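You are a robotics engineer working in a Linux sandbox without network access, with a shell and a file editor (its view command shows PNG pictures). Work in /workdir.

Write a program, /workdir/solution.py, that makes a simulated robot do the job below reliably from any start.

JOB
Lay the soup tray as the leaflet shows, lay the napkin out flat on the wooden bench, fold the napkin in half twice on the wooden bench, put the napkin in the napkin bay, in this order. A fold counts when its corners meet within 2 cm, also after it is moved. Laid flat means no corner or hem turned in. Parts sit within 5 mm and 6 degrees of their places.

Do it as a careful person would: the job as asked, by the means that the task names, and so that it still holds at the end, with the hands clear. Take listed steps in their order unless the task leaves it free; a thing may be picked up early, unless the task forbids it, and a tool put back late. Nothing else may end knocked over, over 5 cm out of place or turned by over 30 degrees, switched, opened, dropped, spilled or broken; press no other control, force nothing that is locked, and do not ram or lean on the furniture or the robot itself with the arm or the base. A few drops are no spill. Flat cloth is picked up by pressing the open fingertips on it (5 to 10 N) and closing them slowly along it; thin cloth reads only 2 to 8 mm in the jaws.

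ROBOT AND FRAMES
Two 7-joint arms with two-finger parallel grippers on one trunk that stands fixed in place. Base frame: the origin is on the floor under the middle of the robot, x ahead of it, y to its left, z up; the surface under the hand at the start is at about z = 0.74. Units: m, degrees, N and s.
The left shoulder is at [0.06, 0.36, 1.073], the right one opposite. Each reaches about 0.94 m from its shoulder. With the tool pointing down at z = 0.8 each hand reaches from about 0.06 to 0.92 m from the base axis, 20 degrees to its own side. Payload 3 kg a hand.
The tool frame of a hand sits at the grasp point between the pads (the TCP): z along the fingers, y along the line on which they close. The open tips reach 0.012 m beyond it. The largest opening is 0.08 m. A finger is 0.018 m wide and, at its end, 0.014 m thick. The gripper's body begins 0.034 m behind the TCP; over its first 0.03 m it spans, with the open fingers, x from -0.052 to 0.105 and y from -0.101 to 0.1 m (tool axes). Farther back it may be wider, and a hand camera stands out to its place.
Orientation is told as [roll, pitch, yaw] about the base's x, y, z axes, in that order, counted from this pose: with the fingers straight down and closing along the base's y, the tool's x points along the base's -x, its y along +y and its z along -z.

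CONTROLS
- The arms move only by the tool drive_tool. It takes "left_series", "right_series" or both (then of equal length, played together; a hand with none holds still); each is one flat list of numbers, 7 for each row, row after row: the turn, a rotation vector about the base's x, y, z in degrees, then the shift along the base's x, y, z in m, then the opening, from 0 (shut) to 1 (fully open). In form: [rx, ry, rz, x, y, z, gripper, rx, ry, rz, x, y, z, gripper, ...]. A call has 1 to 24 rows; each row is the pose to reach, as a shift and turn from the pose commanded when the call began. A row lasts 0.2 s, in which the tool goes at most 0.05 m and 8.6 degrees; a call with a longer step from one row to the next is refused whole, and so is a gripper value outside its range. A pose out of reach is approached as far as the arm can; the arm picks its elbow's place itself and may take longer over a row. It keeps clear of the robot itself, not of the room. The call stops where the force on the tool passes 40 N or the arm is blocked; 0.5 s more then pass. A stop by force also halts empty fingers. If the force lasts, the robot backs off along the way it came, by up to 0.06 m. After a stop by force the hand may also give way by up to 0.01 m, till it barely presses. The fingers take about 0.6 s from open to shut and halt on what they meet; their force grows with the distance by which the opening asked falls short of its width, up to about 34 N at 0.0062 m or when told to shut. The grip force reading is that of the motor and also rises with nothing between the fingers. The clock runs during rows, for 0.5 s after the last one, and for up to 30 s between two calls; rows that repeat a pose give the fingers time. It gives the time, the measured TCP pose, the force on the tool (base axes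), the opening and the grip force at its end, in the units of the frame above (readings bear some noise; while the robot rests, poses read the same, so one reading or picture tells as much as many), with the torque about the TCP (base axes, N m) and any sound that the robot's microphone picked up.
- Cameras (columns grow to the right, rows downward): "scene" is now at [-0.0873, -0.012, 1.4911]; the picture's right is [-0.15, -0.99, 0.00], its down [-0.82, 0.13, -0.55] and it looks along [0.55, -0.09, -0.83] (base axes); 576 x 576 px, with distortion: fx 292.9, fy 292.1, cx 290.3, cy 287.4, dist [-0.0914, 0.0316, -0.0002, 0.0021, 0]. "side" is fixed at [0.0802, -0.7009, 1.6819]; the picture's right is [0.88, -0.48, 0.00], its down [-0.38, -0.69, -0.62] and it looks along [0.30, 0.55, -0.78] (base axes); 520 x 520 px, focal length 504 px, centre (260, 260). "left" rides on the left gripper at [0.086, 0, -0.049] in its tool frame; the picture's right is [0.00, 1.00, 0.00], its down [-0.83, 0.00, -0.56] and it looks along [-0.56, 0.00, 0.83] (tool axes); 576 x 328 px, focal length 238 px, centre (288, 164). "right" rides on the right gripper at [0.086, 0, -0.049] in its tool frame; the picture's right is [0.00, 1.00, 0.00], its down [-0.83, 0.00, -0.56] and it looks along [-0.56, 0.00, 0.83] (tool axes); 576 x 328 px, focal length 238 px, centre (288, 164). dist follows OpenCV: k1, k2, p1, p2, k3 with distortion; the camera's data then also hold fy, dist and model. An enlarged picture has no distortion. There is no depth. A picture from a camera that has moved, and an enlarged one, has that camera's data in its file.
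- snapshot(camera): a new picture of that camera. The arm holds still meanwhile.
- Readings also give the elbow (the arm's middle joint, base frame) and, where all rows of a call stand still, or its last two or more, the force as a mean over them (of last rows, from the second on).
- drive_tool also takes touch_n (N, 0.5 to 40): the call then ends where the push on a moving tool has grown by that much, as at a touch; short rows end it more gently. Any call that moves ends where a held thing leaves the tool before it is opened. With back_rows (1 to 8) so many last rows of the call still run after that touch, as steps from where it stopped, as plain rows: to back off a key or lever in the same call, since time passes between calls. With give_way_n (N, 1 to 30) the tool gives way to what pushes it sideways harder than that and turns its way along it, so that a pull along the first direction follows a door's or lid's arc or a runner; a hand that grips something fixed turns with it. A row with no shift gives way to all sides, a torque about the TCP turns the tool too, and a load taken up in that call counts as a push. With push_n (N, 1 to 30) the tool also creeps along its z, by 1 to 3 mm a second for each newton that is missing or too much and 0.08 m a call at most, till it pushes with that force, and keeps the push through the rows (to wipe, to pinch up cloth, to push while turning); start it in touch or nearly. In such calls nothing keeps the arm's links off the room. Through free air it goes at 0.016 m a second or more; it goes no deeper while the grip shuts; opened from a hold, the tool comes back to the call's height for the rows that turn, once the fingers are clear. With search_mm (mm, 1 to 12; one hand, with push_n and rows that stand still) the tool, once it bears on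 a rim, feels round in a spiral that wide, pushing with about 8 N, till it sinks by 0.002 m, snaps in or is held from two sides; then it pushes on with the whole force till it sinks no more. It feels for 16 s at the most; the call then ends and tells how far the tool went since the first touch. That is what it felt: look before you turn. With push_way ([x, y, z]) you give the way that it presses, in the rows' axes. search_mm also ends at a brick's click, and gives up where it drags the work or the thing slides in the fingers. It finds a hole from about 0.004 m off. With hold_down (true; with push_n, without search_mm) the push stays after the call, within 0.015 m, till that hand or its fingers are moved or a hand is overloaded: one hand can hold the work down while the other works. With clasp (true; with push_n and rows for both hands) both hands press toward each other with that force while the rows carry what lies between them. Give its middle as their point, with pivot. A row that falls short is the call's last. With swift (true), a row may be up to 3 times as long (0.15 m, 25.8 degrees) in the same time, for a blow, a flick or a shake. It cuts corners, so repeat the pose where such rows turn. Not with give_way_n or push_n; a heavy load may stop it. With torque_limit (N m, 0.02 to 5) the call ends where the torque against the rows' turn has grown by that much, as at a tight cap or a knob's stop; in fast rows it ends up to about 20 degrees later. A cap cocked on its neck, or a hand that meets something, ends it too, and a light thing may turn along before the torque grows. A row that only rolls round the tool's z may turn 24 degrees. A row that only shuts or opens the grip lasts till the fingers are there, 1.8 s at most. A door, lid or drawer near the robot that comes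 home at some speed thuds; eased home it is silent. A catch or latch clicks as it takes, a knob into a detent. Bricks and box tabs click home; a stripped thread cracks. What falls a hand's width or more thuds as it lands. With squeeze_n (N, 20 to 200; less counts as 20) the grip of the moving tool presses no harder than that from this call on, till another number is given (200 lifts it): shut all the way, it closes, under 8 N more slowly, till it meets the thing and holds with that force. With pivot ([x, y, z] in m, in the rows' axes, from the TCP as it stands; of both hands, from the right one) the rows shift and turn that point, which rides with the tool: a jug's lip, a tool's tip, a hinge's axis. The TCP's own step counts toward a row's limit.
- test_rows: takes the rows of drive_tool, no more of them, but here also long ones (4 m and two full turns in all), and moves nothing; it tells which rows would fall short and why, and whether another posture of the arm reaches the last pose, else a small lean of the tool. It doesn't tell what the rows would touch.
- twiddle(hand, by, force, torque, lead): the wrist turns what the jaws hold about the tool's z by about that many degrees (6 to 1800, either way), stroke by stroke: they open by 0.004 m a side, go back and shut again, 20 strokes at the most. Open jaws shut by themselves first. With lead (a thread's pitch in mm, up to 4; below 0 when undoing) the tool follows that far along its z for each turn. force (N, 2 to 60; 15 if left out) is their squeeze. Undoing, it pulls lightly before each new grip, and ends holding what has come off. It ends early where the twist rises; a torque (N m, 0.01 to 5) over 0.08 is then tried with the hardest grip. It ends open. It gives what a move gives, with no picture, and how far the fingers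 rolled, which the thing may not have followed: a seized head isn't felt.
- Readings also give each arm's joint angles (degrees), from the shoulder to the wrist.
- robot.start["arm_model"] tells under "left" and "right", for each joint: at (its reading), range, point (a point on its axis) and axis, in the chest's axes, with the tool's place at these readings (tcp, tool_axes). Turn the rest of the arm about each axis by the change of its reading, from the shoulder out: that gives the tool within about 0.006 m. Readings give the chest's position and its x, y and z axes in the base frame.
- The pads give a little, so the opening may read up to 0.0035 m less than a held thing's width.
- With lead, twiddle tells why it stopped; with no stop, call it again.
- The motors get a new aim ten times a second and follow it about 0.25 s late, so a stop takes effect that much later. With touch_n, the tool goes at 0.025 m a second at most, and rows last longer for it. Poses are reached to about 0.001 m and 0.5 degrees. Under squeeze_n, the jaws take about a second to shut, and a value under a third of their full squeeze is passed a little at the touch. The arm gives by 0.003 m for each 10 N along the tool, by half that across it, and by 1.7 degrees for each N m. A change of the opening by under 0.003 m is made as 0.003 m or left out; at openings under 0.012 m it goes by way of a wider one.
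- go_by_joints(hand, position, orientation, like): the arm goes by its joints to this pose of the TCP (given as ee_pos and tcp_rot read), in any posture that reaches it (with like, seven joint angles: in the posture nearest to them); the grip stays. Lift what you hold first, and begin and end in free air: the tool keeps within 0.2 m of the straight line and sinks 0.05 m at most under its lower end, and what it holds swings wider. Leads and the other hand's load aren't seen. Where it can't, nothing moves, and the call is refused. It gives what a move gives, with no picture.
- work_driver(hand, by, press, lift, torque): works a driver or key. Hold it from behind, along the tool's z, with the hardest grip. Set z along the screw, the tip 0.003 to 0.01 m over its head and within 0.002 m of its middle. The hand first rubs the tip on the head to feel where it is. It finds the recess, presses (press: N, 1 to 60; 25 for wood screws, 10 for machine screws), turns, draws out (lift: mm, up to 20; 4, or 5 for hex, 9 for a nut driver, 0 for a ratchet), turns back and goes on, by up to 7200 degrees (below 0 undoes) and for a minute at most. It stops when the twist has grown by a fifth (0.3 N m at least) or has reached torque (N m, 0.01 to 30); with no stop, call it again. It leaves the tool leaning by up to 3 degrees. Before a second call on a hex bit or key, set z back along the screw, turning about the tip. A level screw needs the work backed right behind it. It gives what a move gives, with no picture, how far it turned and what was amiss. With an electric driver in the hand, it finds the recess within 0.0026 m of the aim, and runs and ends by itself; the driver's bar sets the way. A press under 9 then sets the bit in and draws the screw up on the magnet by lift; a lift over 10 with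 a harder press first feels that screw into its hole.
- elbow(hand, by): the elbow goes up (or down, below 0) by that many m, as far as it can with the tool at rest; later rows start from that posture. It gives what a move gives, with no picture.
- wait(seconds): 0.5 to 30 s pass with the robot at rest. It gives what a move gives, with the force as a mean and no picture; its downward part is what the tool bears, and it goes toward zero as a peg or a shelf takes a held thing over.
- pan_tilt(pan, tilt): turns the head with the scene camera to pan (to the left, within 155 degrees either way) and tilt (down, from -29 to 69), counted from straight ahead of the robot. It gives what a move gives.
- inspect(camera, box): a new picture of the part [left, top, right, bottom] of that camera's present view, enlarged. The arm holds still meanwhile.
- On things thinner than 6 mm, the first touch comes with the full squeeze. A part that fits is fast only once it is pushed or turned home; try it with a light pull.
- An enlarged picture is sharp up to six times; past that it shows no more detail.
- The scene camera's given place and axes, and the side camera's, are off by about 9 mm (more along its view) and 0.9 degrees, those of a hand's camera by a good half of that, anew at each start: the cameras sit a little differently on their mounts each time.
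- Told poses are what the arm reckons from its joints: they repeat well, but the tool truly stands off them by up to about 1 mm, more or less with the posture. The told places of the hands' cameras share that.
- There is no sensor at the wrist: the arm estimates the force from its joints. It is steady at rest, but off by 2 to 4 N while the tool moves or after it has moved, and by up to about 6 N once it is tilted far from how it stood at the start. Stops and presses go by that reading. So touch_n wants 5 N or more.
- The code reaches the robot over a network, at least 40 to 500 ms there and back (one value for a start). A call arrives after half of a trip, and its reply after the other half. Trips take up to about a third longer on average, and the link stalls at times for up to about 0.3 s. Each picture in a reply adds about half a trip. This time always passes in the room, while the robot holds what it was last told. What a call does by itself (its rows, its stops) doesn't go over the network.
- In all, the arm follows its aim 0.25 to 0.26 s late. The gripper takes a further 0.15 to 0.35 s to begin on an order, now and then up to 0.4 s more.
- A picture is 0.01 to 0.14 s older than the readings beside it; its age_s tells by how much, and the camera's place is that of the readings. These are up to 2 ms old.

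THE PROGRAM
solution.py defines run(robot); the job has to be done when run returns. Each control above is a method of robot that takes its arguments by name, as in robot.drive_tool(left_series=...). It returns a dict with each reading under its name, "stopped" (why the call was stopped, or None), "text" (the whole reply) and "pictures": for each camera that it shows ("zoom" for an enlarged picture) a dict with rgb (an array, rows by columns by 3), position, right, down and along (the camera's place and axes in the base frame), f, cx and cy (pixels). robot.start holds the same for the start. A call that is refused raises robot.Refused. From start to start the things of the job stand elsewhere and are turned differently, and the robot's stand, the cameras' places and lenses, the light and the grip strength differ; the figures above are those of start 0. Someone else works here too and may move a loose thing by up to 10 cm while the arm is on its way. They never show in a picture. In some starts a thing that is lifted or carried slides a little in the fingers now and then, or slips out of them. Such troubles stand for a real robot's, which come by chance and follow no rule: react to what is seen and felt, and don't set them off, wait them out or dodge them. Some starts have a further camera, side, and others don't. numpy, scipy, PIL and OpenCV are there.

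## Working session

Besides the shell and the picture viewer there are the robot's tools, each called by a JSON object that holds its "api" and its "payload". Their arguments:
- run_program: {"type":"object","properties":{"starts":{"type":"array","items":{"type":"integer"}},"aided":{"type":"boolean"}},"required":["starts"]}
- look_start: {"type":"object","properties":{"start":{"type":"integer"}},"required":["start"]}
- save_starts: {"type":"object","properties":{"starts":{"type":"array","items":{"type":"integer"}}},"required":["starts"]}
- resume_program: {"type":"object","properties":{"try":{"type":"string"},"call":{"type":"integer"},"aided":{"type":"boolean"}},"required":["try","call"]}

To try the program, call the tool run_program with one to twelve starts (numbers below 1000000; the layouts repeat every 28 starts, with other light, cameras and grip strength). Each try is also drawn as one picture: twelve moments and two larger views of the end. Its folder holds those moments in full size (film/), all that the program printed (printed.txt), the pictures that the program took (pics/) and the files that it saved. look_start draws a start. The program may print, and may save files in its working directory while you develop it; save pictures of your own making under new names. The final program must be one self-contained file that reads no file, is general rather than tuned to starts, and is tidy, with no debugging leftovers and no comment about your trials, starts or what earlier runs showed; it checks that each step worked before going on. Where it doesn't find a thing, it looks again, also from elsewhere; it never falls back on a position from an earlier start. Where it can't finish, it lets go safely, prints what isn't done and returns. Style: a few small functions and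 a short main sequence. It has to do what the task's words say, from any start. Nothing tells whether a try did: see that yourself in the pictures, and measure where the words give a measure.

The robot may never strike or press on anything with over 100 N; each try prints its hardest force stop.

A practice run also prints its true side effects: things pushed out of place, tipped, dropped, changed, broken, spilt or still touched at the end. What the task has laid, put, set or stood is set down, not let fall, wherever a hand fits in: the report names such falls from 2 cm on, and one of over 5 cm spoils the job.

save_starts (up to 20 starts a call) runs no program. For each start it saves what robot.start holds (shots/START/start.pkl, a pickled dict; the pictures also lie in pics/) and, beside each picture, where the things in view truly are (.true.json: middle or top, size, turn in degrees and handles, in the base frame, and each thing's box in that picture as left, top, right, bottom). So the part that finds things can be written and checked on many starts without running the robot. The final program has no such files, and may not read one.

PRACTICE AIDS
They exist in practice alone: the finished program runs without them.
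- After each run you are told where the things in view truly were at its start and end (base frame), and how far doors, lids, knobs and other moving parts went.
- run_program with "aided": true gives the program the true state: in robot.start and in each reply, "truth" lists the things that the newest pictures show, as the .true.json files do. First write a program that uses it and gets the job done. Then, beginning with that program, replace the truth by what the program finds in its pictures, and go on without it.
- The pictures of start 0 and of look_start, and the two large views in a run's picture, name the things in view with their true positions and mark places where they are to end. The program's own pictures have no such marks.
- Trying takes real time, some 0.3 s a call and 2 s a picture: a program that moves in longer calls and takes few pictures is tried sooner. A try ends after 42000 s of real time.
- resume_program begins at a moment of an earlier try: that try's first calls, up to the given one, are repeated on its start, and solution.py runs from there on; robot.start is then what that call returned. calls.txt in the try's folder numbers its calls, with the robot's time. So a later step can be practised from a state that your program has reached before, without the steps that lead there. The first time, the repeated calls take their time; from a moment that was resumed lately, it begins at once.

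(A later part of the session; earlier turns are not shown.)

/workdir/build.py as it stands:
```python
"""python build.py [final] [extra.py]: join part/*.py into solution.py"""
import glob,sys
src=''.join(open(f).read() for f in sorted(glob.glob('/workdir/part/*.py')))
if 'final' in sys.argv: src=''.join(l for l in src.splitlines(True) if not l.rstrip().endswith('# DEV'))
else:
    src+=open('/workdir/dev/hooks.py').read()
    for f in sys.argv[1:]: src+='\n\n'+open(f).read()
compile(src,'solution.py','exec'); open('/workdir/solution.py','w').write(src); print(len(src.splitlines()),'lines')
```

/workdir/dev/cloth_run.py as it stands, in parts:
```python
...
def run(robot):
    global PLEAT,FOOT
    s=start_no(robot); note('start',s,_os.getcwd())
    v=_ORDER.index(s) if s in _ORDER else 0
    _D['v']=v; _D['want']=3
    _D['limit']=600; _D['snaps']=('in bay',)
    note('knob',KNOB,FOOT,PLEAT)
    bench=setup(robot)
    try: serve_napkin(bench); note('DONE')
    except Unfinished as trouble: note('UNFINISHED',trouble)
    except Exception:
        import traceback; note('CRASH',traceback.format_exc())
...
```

```bash
cd /workdir && cat part/10_basics.py part/25_arms.py part/50_bench.py
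```

```text
"""Lay the soup tray, then spread the napkin, fold it twice and put it in the napkin bay."""
import copy
import itertools

import cv2
import numpy as np
from scipy.ndimage import gaussian_filter1d, map_coordinates, maximum_filter1d, uniform_filter1d
from scipy.optimize import least_squares
from scipy.spatial.transform import Rotation as Rot

BENCH = 0.74
UP = np.array([0.0, 0.0, 1.0])
DOWN = np.diag([-1.0, 1.0, -1.0])
HANDS = ("left", "right")


class Unfinished(Exception):
    """A step that could not be done."""


def require(condition, trouble):
    if not condition:
        raise Unfinished(trouble)


# ---------------------------------------------------------------- geometry

def unit(v):
    return v / (np.linalg.norm(v, axis=-1, keepdims=True) + 1e-12)


def at(xy, z):
    return np.array([xy[0], xy[1], z])


def heading(v):
    return np.degrees(np.arctan2(v[1], v[0]))


def towards(degrees):
    return np.array([np.cos(np.radians(degrees)), np.sin(np.radians(degrees))])


def turn(axis, degrees):
    return Rot.from_rotvec(unit(np.asarray(axis, float)) * degrees, degrees=True).as_matrix()


def angle(a, b):
    return np.degrees(np.arccos(np.clip(unit(a) @ unit(b), -1, 1)))


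def swing(a, b):
    """The smallest rotation that takes direction a to direction b."""
    axis = np.cross(a, b)
    return turn(axis if np.linalg.norm(axis) > 1e-9 else np.cross(a, [0.6, 0.8, 0.01]), angle(a, b))


def tool(yaw, pitch=0.0):
    """Fingers down, the camera towards yaw + 180; pitch raises the camera's side."""
    return turn(UP, yaw) @ turn([0, 1, 0], pitch) @ DOWN


def distance(a, b):
    return np.linalg.norm(np.subtract(a[:2], b[:2]))


def ramp(values, low, high):
    return np.clip((values - low) / (high - low), 0, 1)


# ---------------------------------------------------------------- the arms

SHOULDER = {"left": np.array([0.06, 0.36, 1.073]), "right": np.array([0.06, -0.36, 1.073])}
LENS, SIGHT = np.array([0.086, 0.0, -0.049]), unit(np.array([-0.56, 0.0, 0.83]))
FULLY_OPEN = 0.08


def box(low, high, pitch=0.012):
    return np.array(list(itertools.product(*(np.linspace(a, b, int((b - a) / pitch) + 2) for a, b in zip(low, high)))))


BODY = np.vstack([box((-0.021, -0.102, -0.036), (0.021, 0.102, -0.035)), box((-0.02, -0.1, -0.105), (0.02, 0.1, -0.06), 0.04),
                  box((-0.053, -0.017, -0.08), (-0.03, 0.017, -0.035), 0.02), box((0.07, -0.016, -0.07), (0.104, 0.016, -0.042), 0.02),
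                  box((-0.045, -0.045, -0.15), (0.045, 0.045, -0.11), 0.05), box((-0.08, -0.08, -0.24), (0.08, 0.08, -0.17), 0.08)])
FINGER = np.vstack([box((-0.009, 0, -0.008), (0.009, 0.014, 0.012), 0.007), box((-0.01, 0.008, -0.035), (0.01, 0.026, -0.024), 0.01)])


def fingers(opening):
    return [(FINGER + [0, opening / 2, 0]) * [1, side, 1] for side in (-1, 1)]


def hand_points(opening):
    return np.vstack([BODY, *fingers(opening)])


def yaw_and_lean(hand, position, rotation):
    """The tool's yaw, taken within the range of the arm's last joint, that range's middle, and the tool's lean."""
    lean = swing(-UP, rotation[:, 2])
    middle = heading(position - 0.2 * rotation[:, 2] - SHOULDER[hand]) + (45 if hand == "right" else -45)
    yaw = middle + (heading(-(lean.T @ rotation)[:, 0]) - middle + 180) % 360 - 180
    return yaw, middle, Rot.from_matrix(lean).as_rotvec()


def stretch(hand, position, rotation):
    """How near the elbow is to fully bent or fully straight: 0 is easy, from 1 on the pose is out of reach."""
    wrist = position - 0.207 * rotation[:, 2] - SHOULDER[hand]
    along = wrist @ rotation[:, 2]
    span = np.hypot(along, np.linalg.norm(wrist - along * rotation[:, 2]) - 0.088)
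    return max(0, (0.29 - span) / 0.06, (span - 0.64) / 0.065)


def strain(hand, position, rotation):
    """The same for the elbow and the last joint together."""
    yaw, middle, _ = yaw_and_lean(hand, position, rotation)
    return max(stretch(hand, position, rotation), (abs(yaw - middle) - 100) / 45)


def eased(hand, position, rotation):
    """The pose, leant towards or away from the shoulder as far as it takes to bring it well within reach."""
    across = np.cross(UP, position - SHOULDER[hand])
    for lean in sorted(range(-40, 41, 2), key=abs):
        if stretch(hand, position, turn(across, lean) @ rotation) < 0.75:
            return position, turn(across, lean) @ rotation
    return position, rotation


def between(hand, start, end, shares):
    """Poses on the way from start to end, turning the way round that the last joint allows."""
    (yaw0, _, lean0), (yaw1, _, lean1) = yaw_and_lean(hand, *start[:2]), yaw_and_lean(hand, *end[:2])
    return [(start[0] + s * (end[0] - start[0]),
             Rot.from_rotvec(lean0 + s * (lean1 - lean0)).as_matrix() @ tool(yaw0 + s * (yaw1 - yaw0))) for s in shares]


def viewpoint(target, span, yaw, slant):
    """The tool's pose from which its camera looks at target, slant degrees off straight down."""
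    rotation = tool(yaw, 34 - slant)
    return target - rotation @ (span * SIGHT + LENS), rotation


def as_rows(origin, way):
    """The numbers for drive_tool that lead from the origin's pose through these (position, rotation, opening)."""
    return [float(value) for position, rotation, opening in way for value in (
        *Rot.from_matrix(rotation @ origin[1].T).as_rotvec(degrees=True), *(position - origin[0]), np.clip(opening / FULLY_OPEN, 0, 1))]


class Arms:
    """The robot, its latest readings and what has been learnt of its hand cameras."""

    def __init__(self, robot):
        self.robot, self.state, self.misses = robot, dict(robot.start), 0
        self.opening = {hand: FULLY_OPEN for hand in HANDS}
        self.mount = {hand: np.zeros(6) for hand in HANDS}
        self.wood = {hand: np.array([0.22, 0.35]) for hand in HANDS}

    def pose(self, hand):
        rotation = Rot.from_euler("xyz", self.state[hand + "_tcp_rot"], degrees=True).as_matrix() @ DOWN
        return np.array(self.state[hand + "_ee_pos"]), rotation

    def width(self, hand):
        return self.state[hand + "_gripper_width"]

    def path(self, goals, step, rows):
        """Rows of (position, rotation, opening) for each hand; None in a goal keeps what was before."""
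        now = {hand: (*self.pose(hand), self.opening[hand]) for hand in goals[0]}
        path = {hand: [] for hand in now}
        for goal in goals:
            ends = {hand: tuple(a if b is None else b for a, b in itertools.zip_longest(now[hand], goal[hand])) for hand in now}
            count = rows
            for hand in now:
                sweep = [Rot.from_matrix(r) for _, r in between(hand, now[hand], ends[hand], np.linspace(0, 1, 7))]
                degrees = 6 * max(np.degrees((a.inv() * b).magnitude()) for a, b in zip(sweep, sweep[1:]))
                count = max(count, int(degrees / 8) + 1, int(np.linalg.norm(ends[hand][0] - now[hand][0]) / step) + 1)
            shares = np.arange(1, count + 1) / count
            for hand in now:
                openings = now[hand][2] + shares * (ends[hand][2] - now[hand][2])
                path[hand] += [(*p, o) for p, o in zip(between(hand, now[hand], ends[hand], shares), openings)]
            now = ends
        return path

    def go(self, *goals, step=0.045, rows=1, hold=0, **options):
        """Drive through the goals, each {hand: (position, rotation, opening)}. Returns why it stopped, or None."""
        path = {hand: way + way[-1:] * hold for hand, way in self.path(goals, step, rows).items()}
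        origin = {hand: self.pose(hand) for hand in path}
        for first in range(0, len(next(iter(path.values()))), 24):
            series = {}
            for hand, way in path.items():
                part = way[first:first + 24]
                series[hand + "_series"] = as_rows(origin[hand], part)
                origin[hand], self.opening[hand] = part[-1][:2], part[-1][2]
            self.state.update(self.robot.drive_tool(**series, **options))
            note_move(self, path, origin, options)  # DEV
            if self.state["stopped"]:
                return self.state["stopped"]
            if "push_n" not in options and not all(self.is_at(hand, *origin[hand]) for hand in path):
                return "fell short"
        return None

    def shut(self, hands):
        """Shut the fingers till they grip with their full force."""
        for _ in range(4):
            if not self.go({hand: (None, None, 0.0) for hand in hands}, hold=2) and all(
                    self.state[hand + "_grip_force"] > 15 for hand in hands):
                return

    def is_at(self, hand, position, rotation):
        here, turned = self.pose(hand)
        return np.linalg.norm(here - position) < 0.008 and Rot.from_matrix(turned @ rotation.T).magnitude() < 0.06

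    def repose(self, hand, position, rotation):
        """Go by the joints, through free air, into the arm's natural posture for this pose."""
        yaw, middle, _ = yaw_and_lean(hand, position, rotation)
        side = 1 if hand == "right" else -1
        like = [side * (middle - side * 45), 10, 0, 125, 0, 45, side * (middle - yaw) - 45]
        try:
            self.state.update(self.robot.go_by_joints(
                hand=hand, position=position.tolist(), like=[float(joint) for joint in like],
                orientation=Rot.from_matrix(rotation @ DOWN).as_euler("xyz", degrees=True).tolist()))
            note("repose", hand, position, self.state[hand + "_joint angles"])  # DEV
        except self.robot.Refused:
            note("repose refused", hand, position)  # DEV
            return False
        return self.is_at(hand, position, rotation)

    def look(self, hand, part=None):
        """A picture by this hand's camera, or an enlarged part of one, with its own fingers masked out."""
        reply = self.robot.snapshot(camera=hand) if part is None else self.robot.inspect(camera=hand, box=part)
        view = View(reply["pictures"][hand if part is None else "zoom"], self.mount[hand], self.wood[hand])
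        position, rotation = self.pose(hand)
        for finger in fingers(self.width(hand)):
            view.free &= ~view.cover(finger @ rotation.T + position, 7)
        note_view(self, hand, reply, view)  # DEV
        return view


# ---------------------------------------------------------------- the bench and what stands on it

CELL, CORNER, CELLS = 0.002, np.array([-0.1, -1.0]), (650, 950)
MARGINS = (0.004, 0.007, 0.011, 0.018)
COUNTS = {"lid": 1, "bowl": 1, "tumbler": 1, "stand": 1, "coaster": 1, "shaker": 1, "dish": 3}
WARE, REST = (0.48, -0.47), {"left": np.array([0.42, 0.56, 1.02]), "right": np.array([0.42, -0.56, 1.02])}


def cells(points):
    index = np.clip(np.rint((np.asarray(points)[..., :2] - CORNER) / CELL).astype(int), 0, np.subtract(CELLS, 1))
    return index[..., 0], index[..., 1]


def disc(radius):
    reach = int(radius / CELL + 0.5)
    return np.uint8(np.hypot(*np.mgrid[-reach:reach + 1, -reach:reach + 1]) <= radius / CELL + 0.3)


def tray_points(tray):
    tops = [box((x0, y0, height), (x1, y1, height), 0.003) for x0, y0, x1, y1, height in WALLS]
    points = np.vstack([*tops, box((-0.16, -0.145, 0), (0.16, 0.145, 0), 0.005), TRAY_EDGES[:, [0, 1, 4]]])
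    return np.c_[on_tray(tray, points), FLOOR + points[:, 2]]


def leaflet_body(leaflet):
    """The leaflet's sloping face and the prop behind it."""
    across, up, _ = box((-0.21, 0, 0), (0.21, 0.4, 0), 0.005).T
    points = leaflet_points(leaflet[None], across, up)[0]
    return np.c_[points[:, :2], np.minimum(points[:, 2], BENCH + 0.267)]


def moved_with(piece, before, after):
    """The piece after the tray under it has gone from one pose to the other."""
    return piece.within(at(before, 0), turn(UP, before[2])).moved(at(after, 0), turn(UP, after[2]))


class Relief:
    """The height of what stands on the bench, cell by cell, grown sideways by each of the margins."""

    def __init__(self, ground_heights, points):
        heights = ground_heights.copy()
        np.maximum.at(heights, cells(points), points[:, 2])
        self.grown = np.array([cv2.dilate(heights, disc(margin)) for margin in MARGINS])

    def rise(self, points):
        """For each margin, how far the points would have to rise to be clear."""
        return (self.grown[(slice(None), *cells(points))] - points[:, 2]).max(1)

    def crowding(self, points):
        return np.dot(self.rise(points) > -0.001, (20, 3, 1, 0.3))


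class Bench:
    """Where everything was last seen, and the moves that keep clear of it. held is the piece in the right tool's frame."""

    def __init__(self, arms):
        self.arms, self.tray, self.leaflet, self.held, self.front, self.left = arms, None, None, None, None, None
        self.pieces, self.vacated = [], []
        self.heights = np.full(CELLS, BENCH, np.float32)
        for shoulder in SHOULDER.values():
            cv2.circle(self.heights, tuple(int(k) for k in cells(shoulder)[::-1]), int(0.11 / CELL), 1.15, -1)

    def relief(self, without=None):
        points = [np.zeros((0, 3))] + [piece.skin() for piece in self.pieces if piece is not without]
        points += [] if self.tray is None else [tray_points(self.tray)]
        points += [] if self.leaflet is None else [leaflet_body(self.leaflet)]
        return Relief(self.heights, np.vstack(points))

    def room(self, xy):
        """Whether a piece can stand here, as far as the leaflet and the clutter go."""
        ahead, across = in_tray(self.leaflet, xy)
        return self.heights[cells(xy)] < BENCH + 0.02 and not (-0.005 < ahead < 0.25 and abs(across) < 0.21)

    def is_on_tray(self, xy):
        return np.all(abs(in_tray(self.tray, xy)) < [0.16, 0.145])

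    def levels(self, xy):
        """The heights of what a piece may stand on here."""
        return (FLOOR,) if self.is_on_tray(xy) else (BENCH, BENCH + 0.01)

    def route(self, hand, position, rotation):
        """Poses that lead up, across at the lowest safe height, and down to this pose."""
        relief, start = self.relief(), self.arms.pose(hand)
        solid = np.vstack([hand_points(self.arms.width(hand))] + ([self.held.skin()] if self.held and hand == "right" else []))
        yaws = [yaw_and_lean(hand, *pose)[0] for pose in (start, (position, rotation))]
        count = int(max(np.linalg.norm(position - start[0]) / 0.04, abs(yaws[1] - yaws[0]) / 6.5)) + 2
        straight = between(hand, start, (position, rotation), np.linspace(0, 1, count))
        level, way = BENCH, straight
        for _ in range(2):
            rises = [(p[2], relief.rise(solid @ r.T + p)[-1] + 0.015) for p, r in way]
            level = max([level] + [z + rise for z, rise in rises if rise > 0])
            way = [eased(hand, at(p, max(p[2], level)), r) for p, r in straight]
        return way[int(start[0][2] > level):] + [(position, rotation)] * int(position[2] < level)

    def travel(self, hand, position, rotation, opening=None):
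        """Move over everything on the bench to this pose, or as near to it as the arm comes with ease."""
        for _ in range(3):
            way = self.route(hand, position, rotation)
            stopped = self.arms.go(*({hand: (*pose, opening if k else None)} for k, pose in enumerate(way, len(way) == 1)))
            if not stopped or "left the tool" in stopped:
                return
            here, turned = self.arms.pose(hand)
            self.arms.go({hand: eased(hand, at(here, max(here[2], BENCH + 0.22)), turned)})
            self.arms.repose(hand, *eased(hand, at(position, max(position[2], BENCH + 0.24)), rotation))
        raise Unfinished(f"the {hand} arm cannot get to {np.round(position, 2)}")

    def rest(self, hand):
        self.travel(hand, REST[hand], tool(0), FULLY_OPEN)

    def look(self, hand):
        return self.arms.look(hand).without([self.held.moved(*self.arms.pose("right"))] if self.held else [])

    def view(self, hand, xy, span, yaw, slant, z=BENCH):
        self.travel(hand, *viewpoint(at(xy, z), span, yaw, slant), None if self.held else FULLY_OPEN)
        return self.look(hand)

    def set_tray(self, tray):
        """Take this for the tray's pose; what stands on it has gone along."""
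        self.pieces = [moved_with(p, self.tray, tray) if self.is_on_tray(p.middle) else p for p in self.pieces]
        self.tray = tray

    def find_tray(self, hand):
        """Find the tray, and by it this camera's true place on its mount and the colour of the bench's wood."""
        arms, side = self.arms, 1 if hand == "right" else -1
        for xy in ((0.45, -0.05), (0.45, -0.25), (0.45, 0.1), (0.38, -0.1)):
            overview = self.view(hand, xy, 0.48, 0, 0)
            tray, _, quality = fit_tray(search_tray(overview), [overview])
            note("tray searched", tray, quality)  # DEV
            if quality > 0.3:
                self.set_tray(tray)
                yaw = heading(at(tray, 0) - SHOULDER[hand])
                views = [overview] + [self.view(hand, tray, span, yaw + side * a, slant) for span, a, slant in ((0.34, 60, 15), (0.26, -90, 20))]
                views = [view.without(self.pieces) for view in views]
                tray, mount, quality = fit_tray(tray, views, arms.mount[hand], (0.014, 0.01, 0.006, 0.003, 0.002))
                note_tray("tray", tray, quality, mount)  # DEV
                if quality > 0.5:
                    self.set_tray(tray)
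                    arms.mount[hand], arms.wood[hand] = mount, arms.wood[hand] + wood_tint(overview, tray)
                    return
        raise Unfinished("the tray was not found")

    def find_edges(self):
        """Where the bench ends in front and on the left: lines that two views agree on, with less yellow beyond."""
        corner, step, rises = np.array([0.18, self.tray[1] + 0.26]), np.repeat([-1.0, 1.0], 4), []
        for middle in ((0.25, 0.1), (0.32, 0.18)):
            view = self.view("left", corner + middle, 0.45, 0, 0)
            yellow = ground(view, view.tint.sum(2), BENCH, corner, (170, 260), CELL)
            rises.append([np.correlate(np.median(yellow[:110, :130], axis=1), step), np.correlate(np.median(yellow[90:], axis=0), -step)])
        self.front, self.left = corner + CELL * np.array([np.minimum(*rise).argmax() + 4 for rise in zip(*rises)])
        note("edges", self.front, self.left)  # DEV

    def follow_tray(self, view):
        """Bring the tray's pose up to date by this view, or seek the tray anew if it has been moved."""
        tray, _, quality = fit_tray(self.tray, [view.without(self.pieces)], reaches=(0.005, 0.002, 0.001), slack=(0.002, 0.002, 0.3))
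        note_tray("local", tray, quality)  # DEV
        if quality > 0.45:
            self.set_tray(tray)
        else:
            self.find_tray("right")

    def find_leaflet(self):
        self.leaflet = search_leaflet([self.view("right", (0.72, y), 0.5, yaw, 42) for y, yaw in ((-0.02, 0), (-0.2, 0))])
        note_leaflet(self.leaflet)  # DEV

    def note_clutter(self, views):
        """Enter the tableware's board and the cloth that lies about, both more yellow than the bench."""
        for yellow, z, top in ((0.14, 0.01, 0.01), (0.44, 0.03, 0.06)):
            seen = [ground(view, view.free, BENCH + z, CORNER, CELLS, CELL) for view in views]
            shown = [ground(view, view.free & (view.tint[..., 1] > yellow), BENCH + z, CORNER, CELLS, CELL) for view in views]
            patch = cv2.morphologyEx(np.uint8(sum(shown) > 0.6 * sum(seen)), cv2.MORPH_OPEN, disc(0.012))
            self.heights = np.maximum(self.heights, BENCH + top * patch.astype(np.float32))

    def missing(self):
        return {kind: count - have for kind, count in COUNTS.items() if (have := sum(p.kind == kind for p in self.pieces)) < count}

    def find_pieces(self, near):
        """Look round this place, then over the rest of the bench, till every piece is found."""
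        places = [(near, 0.42, 0), (near, 0.32, 35), (WARE, 0.42, 20), (self.tray, 0.42, 0), ((0.6, -0.55), 0.42, 0),
                  ((0.4, -0.65), 0.42, 0), ((0.45, 0.1), 0.42, 35)]
        for xy, span, yaw in places:
            if not self.missing():
                return
            views = [self.view("right", xy, span, yaw + a, slant) for a, slant in ((90, 25), (0, 0), (-70, 25))]
            self.note_clutter(views)
            for kind, count in self.missing().items():
                self.pieces += search_pieces(kind, count, views, self, xy, 1.6 * span)
        if self.missing():
            raise Unfinished("not found: " + ", ".join(self.missing()))

    def beside(self, piece):
        """The pieces but this one and those that it stands on or under."""
        return [other for other in self.pieces if distance(other.middle, piece.middle) > 0.02]

    def seen_again(self, piece, view):
        """The piece as this view shows it, or None if it is no longer about there."""
        view = view.without(self.beside(piece))
        fit = fit_piece(piece, [view], SLIDING, (0.005, 0.003, 0.002))
        fit.colour = coloured_share(fit, [view])
        note_piece("again", fit, piece)  # DEV
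        return fit if convincing(fit) and np.linalg.norm(fit.middle - piece.middle) < 0.012 else None

    def refresh(self, piece, view):
        """The piece as this view shows it; if it is gone, it is sought and None returned."""
        seen = self.seen_again(piece, view)
        if seen:
            self.pieces[self.pieces.index(piece)] = seen
        else:
            self.seek([piece])
        return seen

    def check_pieces(self, view, pieces):
        """Seek again those of these pieces that this view should show where they were, and does not."""
        self.seek([piece for piece in pieces
                   if view.without(self.beside(piece)).sees(piece.skin()).mean() > 0.7 and not self.seen_again(piece, view)])

    def measure(self, piece):
        """Fit the piece anew from three sides, or else seek it."""
        yaw = heading(piece.middle - SHOULDER["right"]) + 30
        views = [self.view("right", piece.middle, 0.24, yaw + a, 25, piece.middle[2]).without(self.beside(piece)) for a in (80, 0, -80)]
        fit = best_fit(piece.kind, piece.middle, [piece.lowest()], views)
        note_piece("measured", fit, piece)  # DEV
        if convincing(fit):
            self.pieces[self.pieces.index(piece)] = fit
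        else:
            self.seek([piece])

    def seek(self, gone):
        self.pieces = [piece for piece in self.pieces if piece not in gone]
        if gone:
            self.find_pieces(gone[0].middle)
```

```bash
cd /workdir && cat part/60_laying.py part/90_main.py
```

```text
# ---------------------------------------------------------------- laying the tray

# The width of what the pads hold of each piece, and where they may hold it: how high above the foot, how far off the axis.
WIDTHS = {"coaster": 0.058, "stand": 0.007, "bowl": 0.007, "lid": 0.026, "dish": 0.051, "shaker": 0.034, "tumbler": 0.055}
HOLDS = {"coaster": [(0.0135, 0), (0.016, 0)], "stand": [(0.021, 0.0415), (0.021, -0.0415)], "bowl": [(0.053, 0.048), (0.053, -0.048)],
         "lid": [(0.036, 0)], "dish": [(0.028, 0)], "shaker": [(0.030, 0), (0.020, 0)], "tumbler": [(0.055, 0), (0.040, 0)]}
BOWL_WALL_SLOPE = 5
# The leaflet's steps: the piece, the ring that it goes in or over, and the height of its foot above the tray's floor.
LAYING = [("coaster", "coaster", 0), ("stand", "stand", 0), ("bowl", "stand", 0.0045), ("lid", "stand", 0.0605),
          ("dish", "dish 1", 0), ("dish", "dish 2", 0), ("dish", "dish 3", 0), ("shaker", "shaker", 0), ("tumbler", "coaster", 0.010)]


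def place_of(bench, step):
    """The piece as it is to stand: over its ring, drawn a little towards what it stands on."""
    kind, ring, height = step
    middle = on_tray(bench.tray, RINGS[ring])
    below = [p.middle[:2] for p in bench.pieces if p.kind != kind and p.lowest() < FLOOR + height and distance(p.middle, middle) < 0.005]
    return Piece(kind, at(np.mean([middle] + below[-1:], axis=0), FLOOR + height + SHAPES[kind].height / 2))


def is_in_place(piece, place):
    return piece.kind == place.kind and np.linalg.norm(piece.middle - place.middle) < 0.004 and piece.tilt() < 4.5


def grip_pose(piece, hold, lean, spin):
    """The tool's pose with its pads on the piece, turned by spin round its axis and by lean round the closing line."""
    height, offset = hold
    level = piece.axes @ tool(spin)
    rotation = level @ turn([1, 0, 0], np.sign(offset) * BOWL_WALL_SLOPE * (piece.kind == "bowl")) @ turn([0, 1, 0], lean)
    return piece.level(height) + offset * level[:, 1] - 0.005 * rotation[:, 2], rotation


def best_spin(relief, piece, hold, lean, play):
    """The cost, pose and opening of the best way round to hold the piece like this."""
    best = (np.inf, None, None)
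    for spin in range(0, 360, 6):
        position, rotation = grip_pose(piece, hold, lean, spin)
        slope, steep = abs(angle(rotation[:, 1], UP) - 90), angle(rotation[:, 2], -UP)
        if slope < 20 and steep < 52:
            effort = max(strain("right", position + height * UP, rotation) for height in (0, 0.02))
            for gap in play:
                opening = min(WIDTHS[piece.kind] + gap, FULLY_OPEN)
                cost = relief.crowding(hand_points(opening) @ rotation.T + position) + (play[0] - gap) / 0.008
                cost += 2 * effort ** 2 + 20 * (effort > 1) + slope / 8 + (steep / 30) ** 2
                cost += abs(np.subtract(*yaw_and_lean("right", position, rotation)[:2])) / 300
                best = min(best, (cost, (position, rotation), opening), key=lambda option: option[0])
    return best


def plan_move(bench, piece, places, leans):
    """The cheapest way to take the piece to one of these (cost, place): cost, grip, opening, place and last pose."""
    relief, holds, best = bench.relief(without=piece), HOLDS[piece.kind], (40,)
    grips = [(*best_spin(relief, piece, hold, lean, (0.018, 0.010)), hold, lean) for hold in holds for lean in leans]
    for cost, grip, opening, hold, lean in sorted(grips, key=lambda option: option[0]):
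        cost += hold[0] != holds[0][0]
        for extra, place in places:
            if cost + extra < best[0]:
                more, pose, _ = best_spin(relief, place, hold, lean, (0.009,))
                best = min(best, (cost + extra + more, grip, opening, place, pose), key=lambda plan: plan[0])
    return best


def spare_places(bench, piece):
    """Free places, each with its cost, where the piece can be stood up, stood up all but a little, or laid down anew."""
    relief, places = bench.relief(without=piece), []
    for spot in [*bench.vacated, at(on_tray(bench.tray, BAY), FLOOR)]:
        axes = [(0, UP)] + [(tip / 6, turn(at(towards(a), 0), tip) @ UP) for tip in (8, 16) for a in range(0, 360, 45)]
        axes += [(13, turn(UP, a) @ piece.axis) for a in range(0, 360, 45) if distance(piece.middle, spot) > 0.05]
        for cost, axis in axes:
            place = Piece(piece.kind, spot, axis)
            place = Piece(piece.kind, spot + (spot[2] - place.lowest()) * UP, axis)
            if relief.rise(place.skin() + 0.005 * UP)[2] < 0:
                places.append((cost, place))
    return sorted(places, key=lambda option: option[0])


def choose_move(bench, piece, place):
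    plan = plan_move(bench, piece, [(0, place)], range(-36, 37, 6) if piece.tilt() > 30 else (0, -12, 12, -24, 24))
    if plan[0] > 12:
        plan = min(plan, plan_move(bench, piece, spare_places(bench, piece), range(-132, 133, 12)), key=lambda plan: plan[0])
    note("plan", piece.kind, plan[0], plan[1:] and (plan[1][0], yaw_and_lean("right", *plan[1]), plan[2], plan[3].middle, plan[3].tilt(), yaw_and_lean("right", *plan[4])))  # DEV
    if plan[0] > 24:
        raise Unfinished(f"there is no room to take hold of the {piece.kind}")
    return plan[1:]


def close_view(bench, piece, rotation):
    """Look at the piece from close by, with the hand turned as for the grip."""
    yaw = yaw_and_lean("right", piece.middle, rotation)[0]
    span = 0.13 + piece.shape.radius
    poses = [viewpoint(piece.middle, span, yaw, slant) for slant in (25, 15, 35, 5, 45)]
    relief = bench.relief()
    pose = min(poses, key=lambda pose: max(stretch("right", *pose), 0.75) + relief.crowding(hand_points(FULLY_OPEN) @ pose[1].T + pose[0]))
    lift = max(0, relief.rise(hand_points(FULLY_OPEN) @ pose[1].T + pose[0])[-1] + 0.016)
    bench.travel("right", pose[0] + lift * UP, pose[1], FULLY_OPEN)
    return bench.arms.look("right")


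def descend(arms, hand, position, rotation, beyond=0.0):
    """Go gently down to this pose, or till something is touched. Returns how far above it the tool stopped."""
    arms.go({hand: (position - beyond * UP, rotation)}, step=0.002 if beyond else 0.005, touch_n=7)
    return arms.pose(hand)[0][2] - position[2]


def has_hold(arms, kind):
    return abs(arms.width("right") - WIDTHS[kind] + 0.001) < min(0.006, 0.6 * WIDTHS[kind])


def let_go(arms, opening):
    """Open the fingers and draw them up clear of the piece."""
    position, rotation = arms.pose("right")
    arms.go({"right": (position, rotation, opening)}, rows=2, hold=2)
    arms.go({"right": (position + 0.025 * unit(UP - (UP @ rotation[:, 1]) * rotation[:, 1]), rotation)}, step=0.015)


def pick(bench, piece, grip, opening):
    """Take hold of the piece, and tell whether that worked."""
    arms, (position, rotation) = bench.arms, grip
    way_in = unit(UP - (UP @ rotation[:, 1]) * rotation[:, 1])
    depth = (piece.skin() @ way_in).max() - position @ way_in + 0.02
    bench.travel("right", *eased("right", position + (depth + 0.015) * way_in, rotation), opening)
    arms.go({"right": (position + 0.02 * way_in, rotation, opening)}, step=0.02, touch_n=8)
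    if not arms.is_at("right", position + 0.02 * way_in, rotation) or descend(arms, "right", position, rotation) > 0.005:
        let_go(arms, opening)
        return False
    held = piece.within(position + rotation @ ((arms.pose("right")[0] - position) @ rotation * [1, 0, 1]), rotation)
    arms.go({"right": (None, None, WIDTHS[piece.kind] + 0.004)})
    arms.shut(["right"])
    note("gripped", piece.kind, arms.width("right"), arms.state["right_grip_force"])  # DEV
    if not has_hold(arms, piece.kind):
        let_go(arms, opening)
        return False
    bench.pieces.remove(piece)
    bench.held = held
    if piece.kind == "lid" and piece.tilt() < 1 and not bench.is_on_tray(piece.middle):
        bench.vacated.append(piece.level(0))
    return True


def pose_for(held, place, rotation):
    """The tool's pose, turned about like this, that has the held piece in this place."""
    rotation = swing(rotation @ held.axis, place.axis) @ rotation
    return place.middle - rotation @ held.middle, rotation


def put(bench, place, rotation):
    """Carry the held piece to its place, by the tray as seen on arrival, and set it down.

    Returns the piece as it should stand now, or None if it was lost, and whether it went all the way down.
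    """
    arms, held, goes_on_tray = bench.arms, bench.held, bench.is_on_tray(place.middle)
    for _ in range(3):
        position, rotation = pose_for(held, place, rotation)
        bench.travel("right", *eased("right", position + 0.06 * UP, rotation))
        before = bench.tray
        if goes_on_tray and has_hold(arms, held.kind):
            bench.follow_tray(bench.look("right"))
            place = moved_with(place, before, bench.tray)
        if not has_hold(arms, held.kind):
            bench.held = None
            return None, False
        if distance(before, bench.tray) < 0.01:
            break
    position, rotation = pose_for(held, place, rotation)
    arms.go({"right": (position + 0.025 * UP, rotation)}, step=0.02, hold=1, touch_n=8)
    short = descend(arms, "right", position, rotation, 0.004)
    note("set down", held.kind, short, arms.pose("right")[0] - position)  # DEV
    bench.held, lost = None, not has_hold(arms, held.kind)
    let_go(arms, min(WIDTHS[held.kind] + 0.009, FULLY_OPEN))
    if 1 < place.tilt() < 30:
        return Piece(place.kind, at(place.level(0), place.lowest() + place.shape.height / 2)), False
    return place, abs(short) < 0.0025 and place.tilt() < 1 and not lost


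def move_piece(bench, piece, place):
    """One try at taking the piece to its place. Afterwards the bench knows where it is."""
    grip, *_ = choose_move(bench, piece, place)
    piece = bench.refresh(piece, close_view(bench, piece, grip[1]))
    if not piece:
        return
    grip, opening, target, (_, rotation) = choose_move(bench, piece, place)
    if not pick(bench, piece, grip, opening):
        return bench.measure(piece)
    placed, seated = put(bench, target, rotation)
    if not placed:
        return bench.find_pieces((bench.arms.pose("right")[0] + piece.middle) / 2)
    bench.pieces.append(placed)
    seen = seated and bench.seen_again(placed, close_view(bench, placed, rotation))
    if seen and distance(seen.middle, placed.middle) < 0.003:
        bench.pieces[-1] = seen
    else:
        bench.measure(placed)


def lay_piece(bench, step):
    """One step of the leaflet, tried till the piece is seen in its place."""
    def nearest():
        earlier = [place_of(bench, other) for other in LAYING[:LAYING.index(step)] if other[0] == step[0]]
        loose = [p for p in bench.pieces if p.kind == step[0] and all(distance(p.middle, q.middle) > 0.015 for q in earlier)]
        return min(loose, key=lambda piece: distance(piece.middle, place_of(bench, step).middle))

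    for tries in itertools.count():
        if is_in_place(nearest(), place_of(bench, step)):
            return
        if tries == 10:
            raise Unfinished(f"the {step[0]} could not be put in its place")
        bench.check_pieces(bench.view("right", nearest().middle, 0.33, 20, 5), [p for p in bench.pieces if not bench.is_on_tray(p.middle)])
        move_piece(bench, nearest(), place_of(bench, step))


def lay_tray(bench):
    for step in LAYING:
        lay_piece(bench, step)


# ---------------------------------------------------------------- the job

def run(robot):
    bench = Bench(Arms(robot))
    try:
        bench.rest("left")
        bench.find_tray()
        bench.find_leaflet()
        bench.find_pieces(WARE)
        lay_tray(bench)
    except Unfinished as trouble:
        print("Not done:", trouble)
    bench.rest("right")
```

```bash
cd /workdir && sed -i 's/^_ORDER=.*/_ORDER=[2,4,6,8,9,10,11,14,16,17,18,19]/' dev/cloth_run.py && sed -i "s/_D\['want'\]=3/_D['want']=2/" dev/cloth_run.py && python build.py dev/cloth_run.py
```

```text
1945 lines
```

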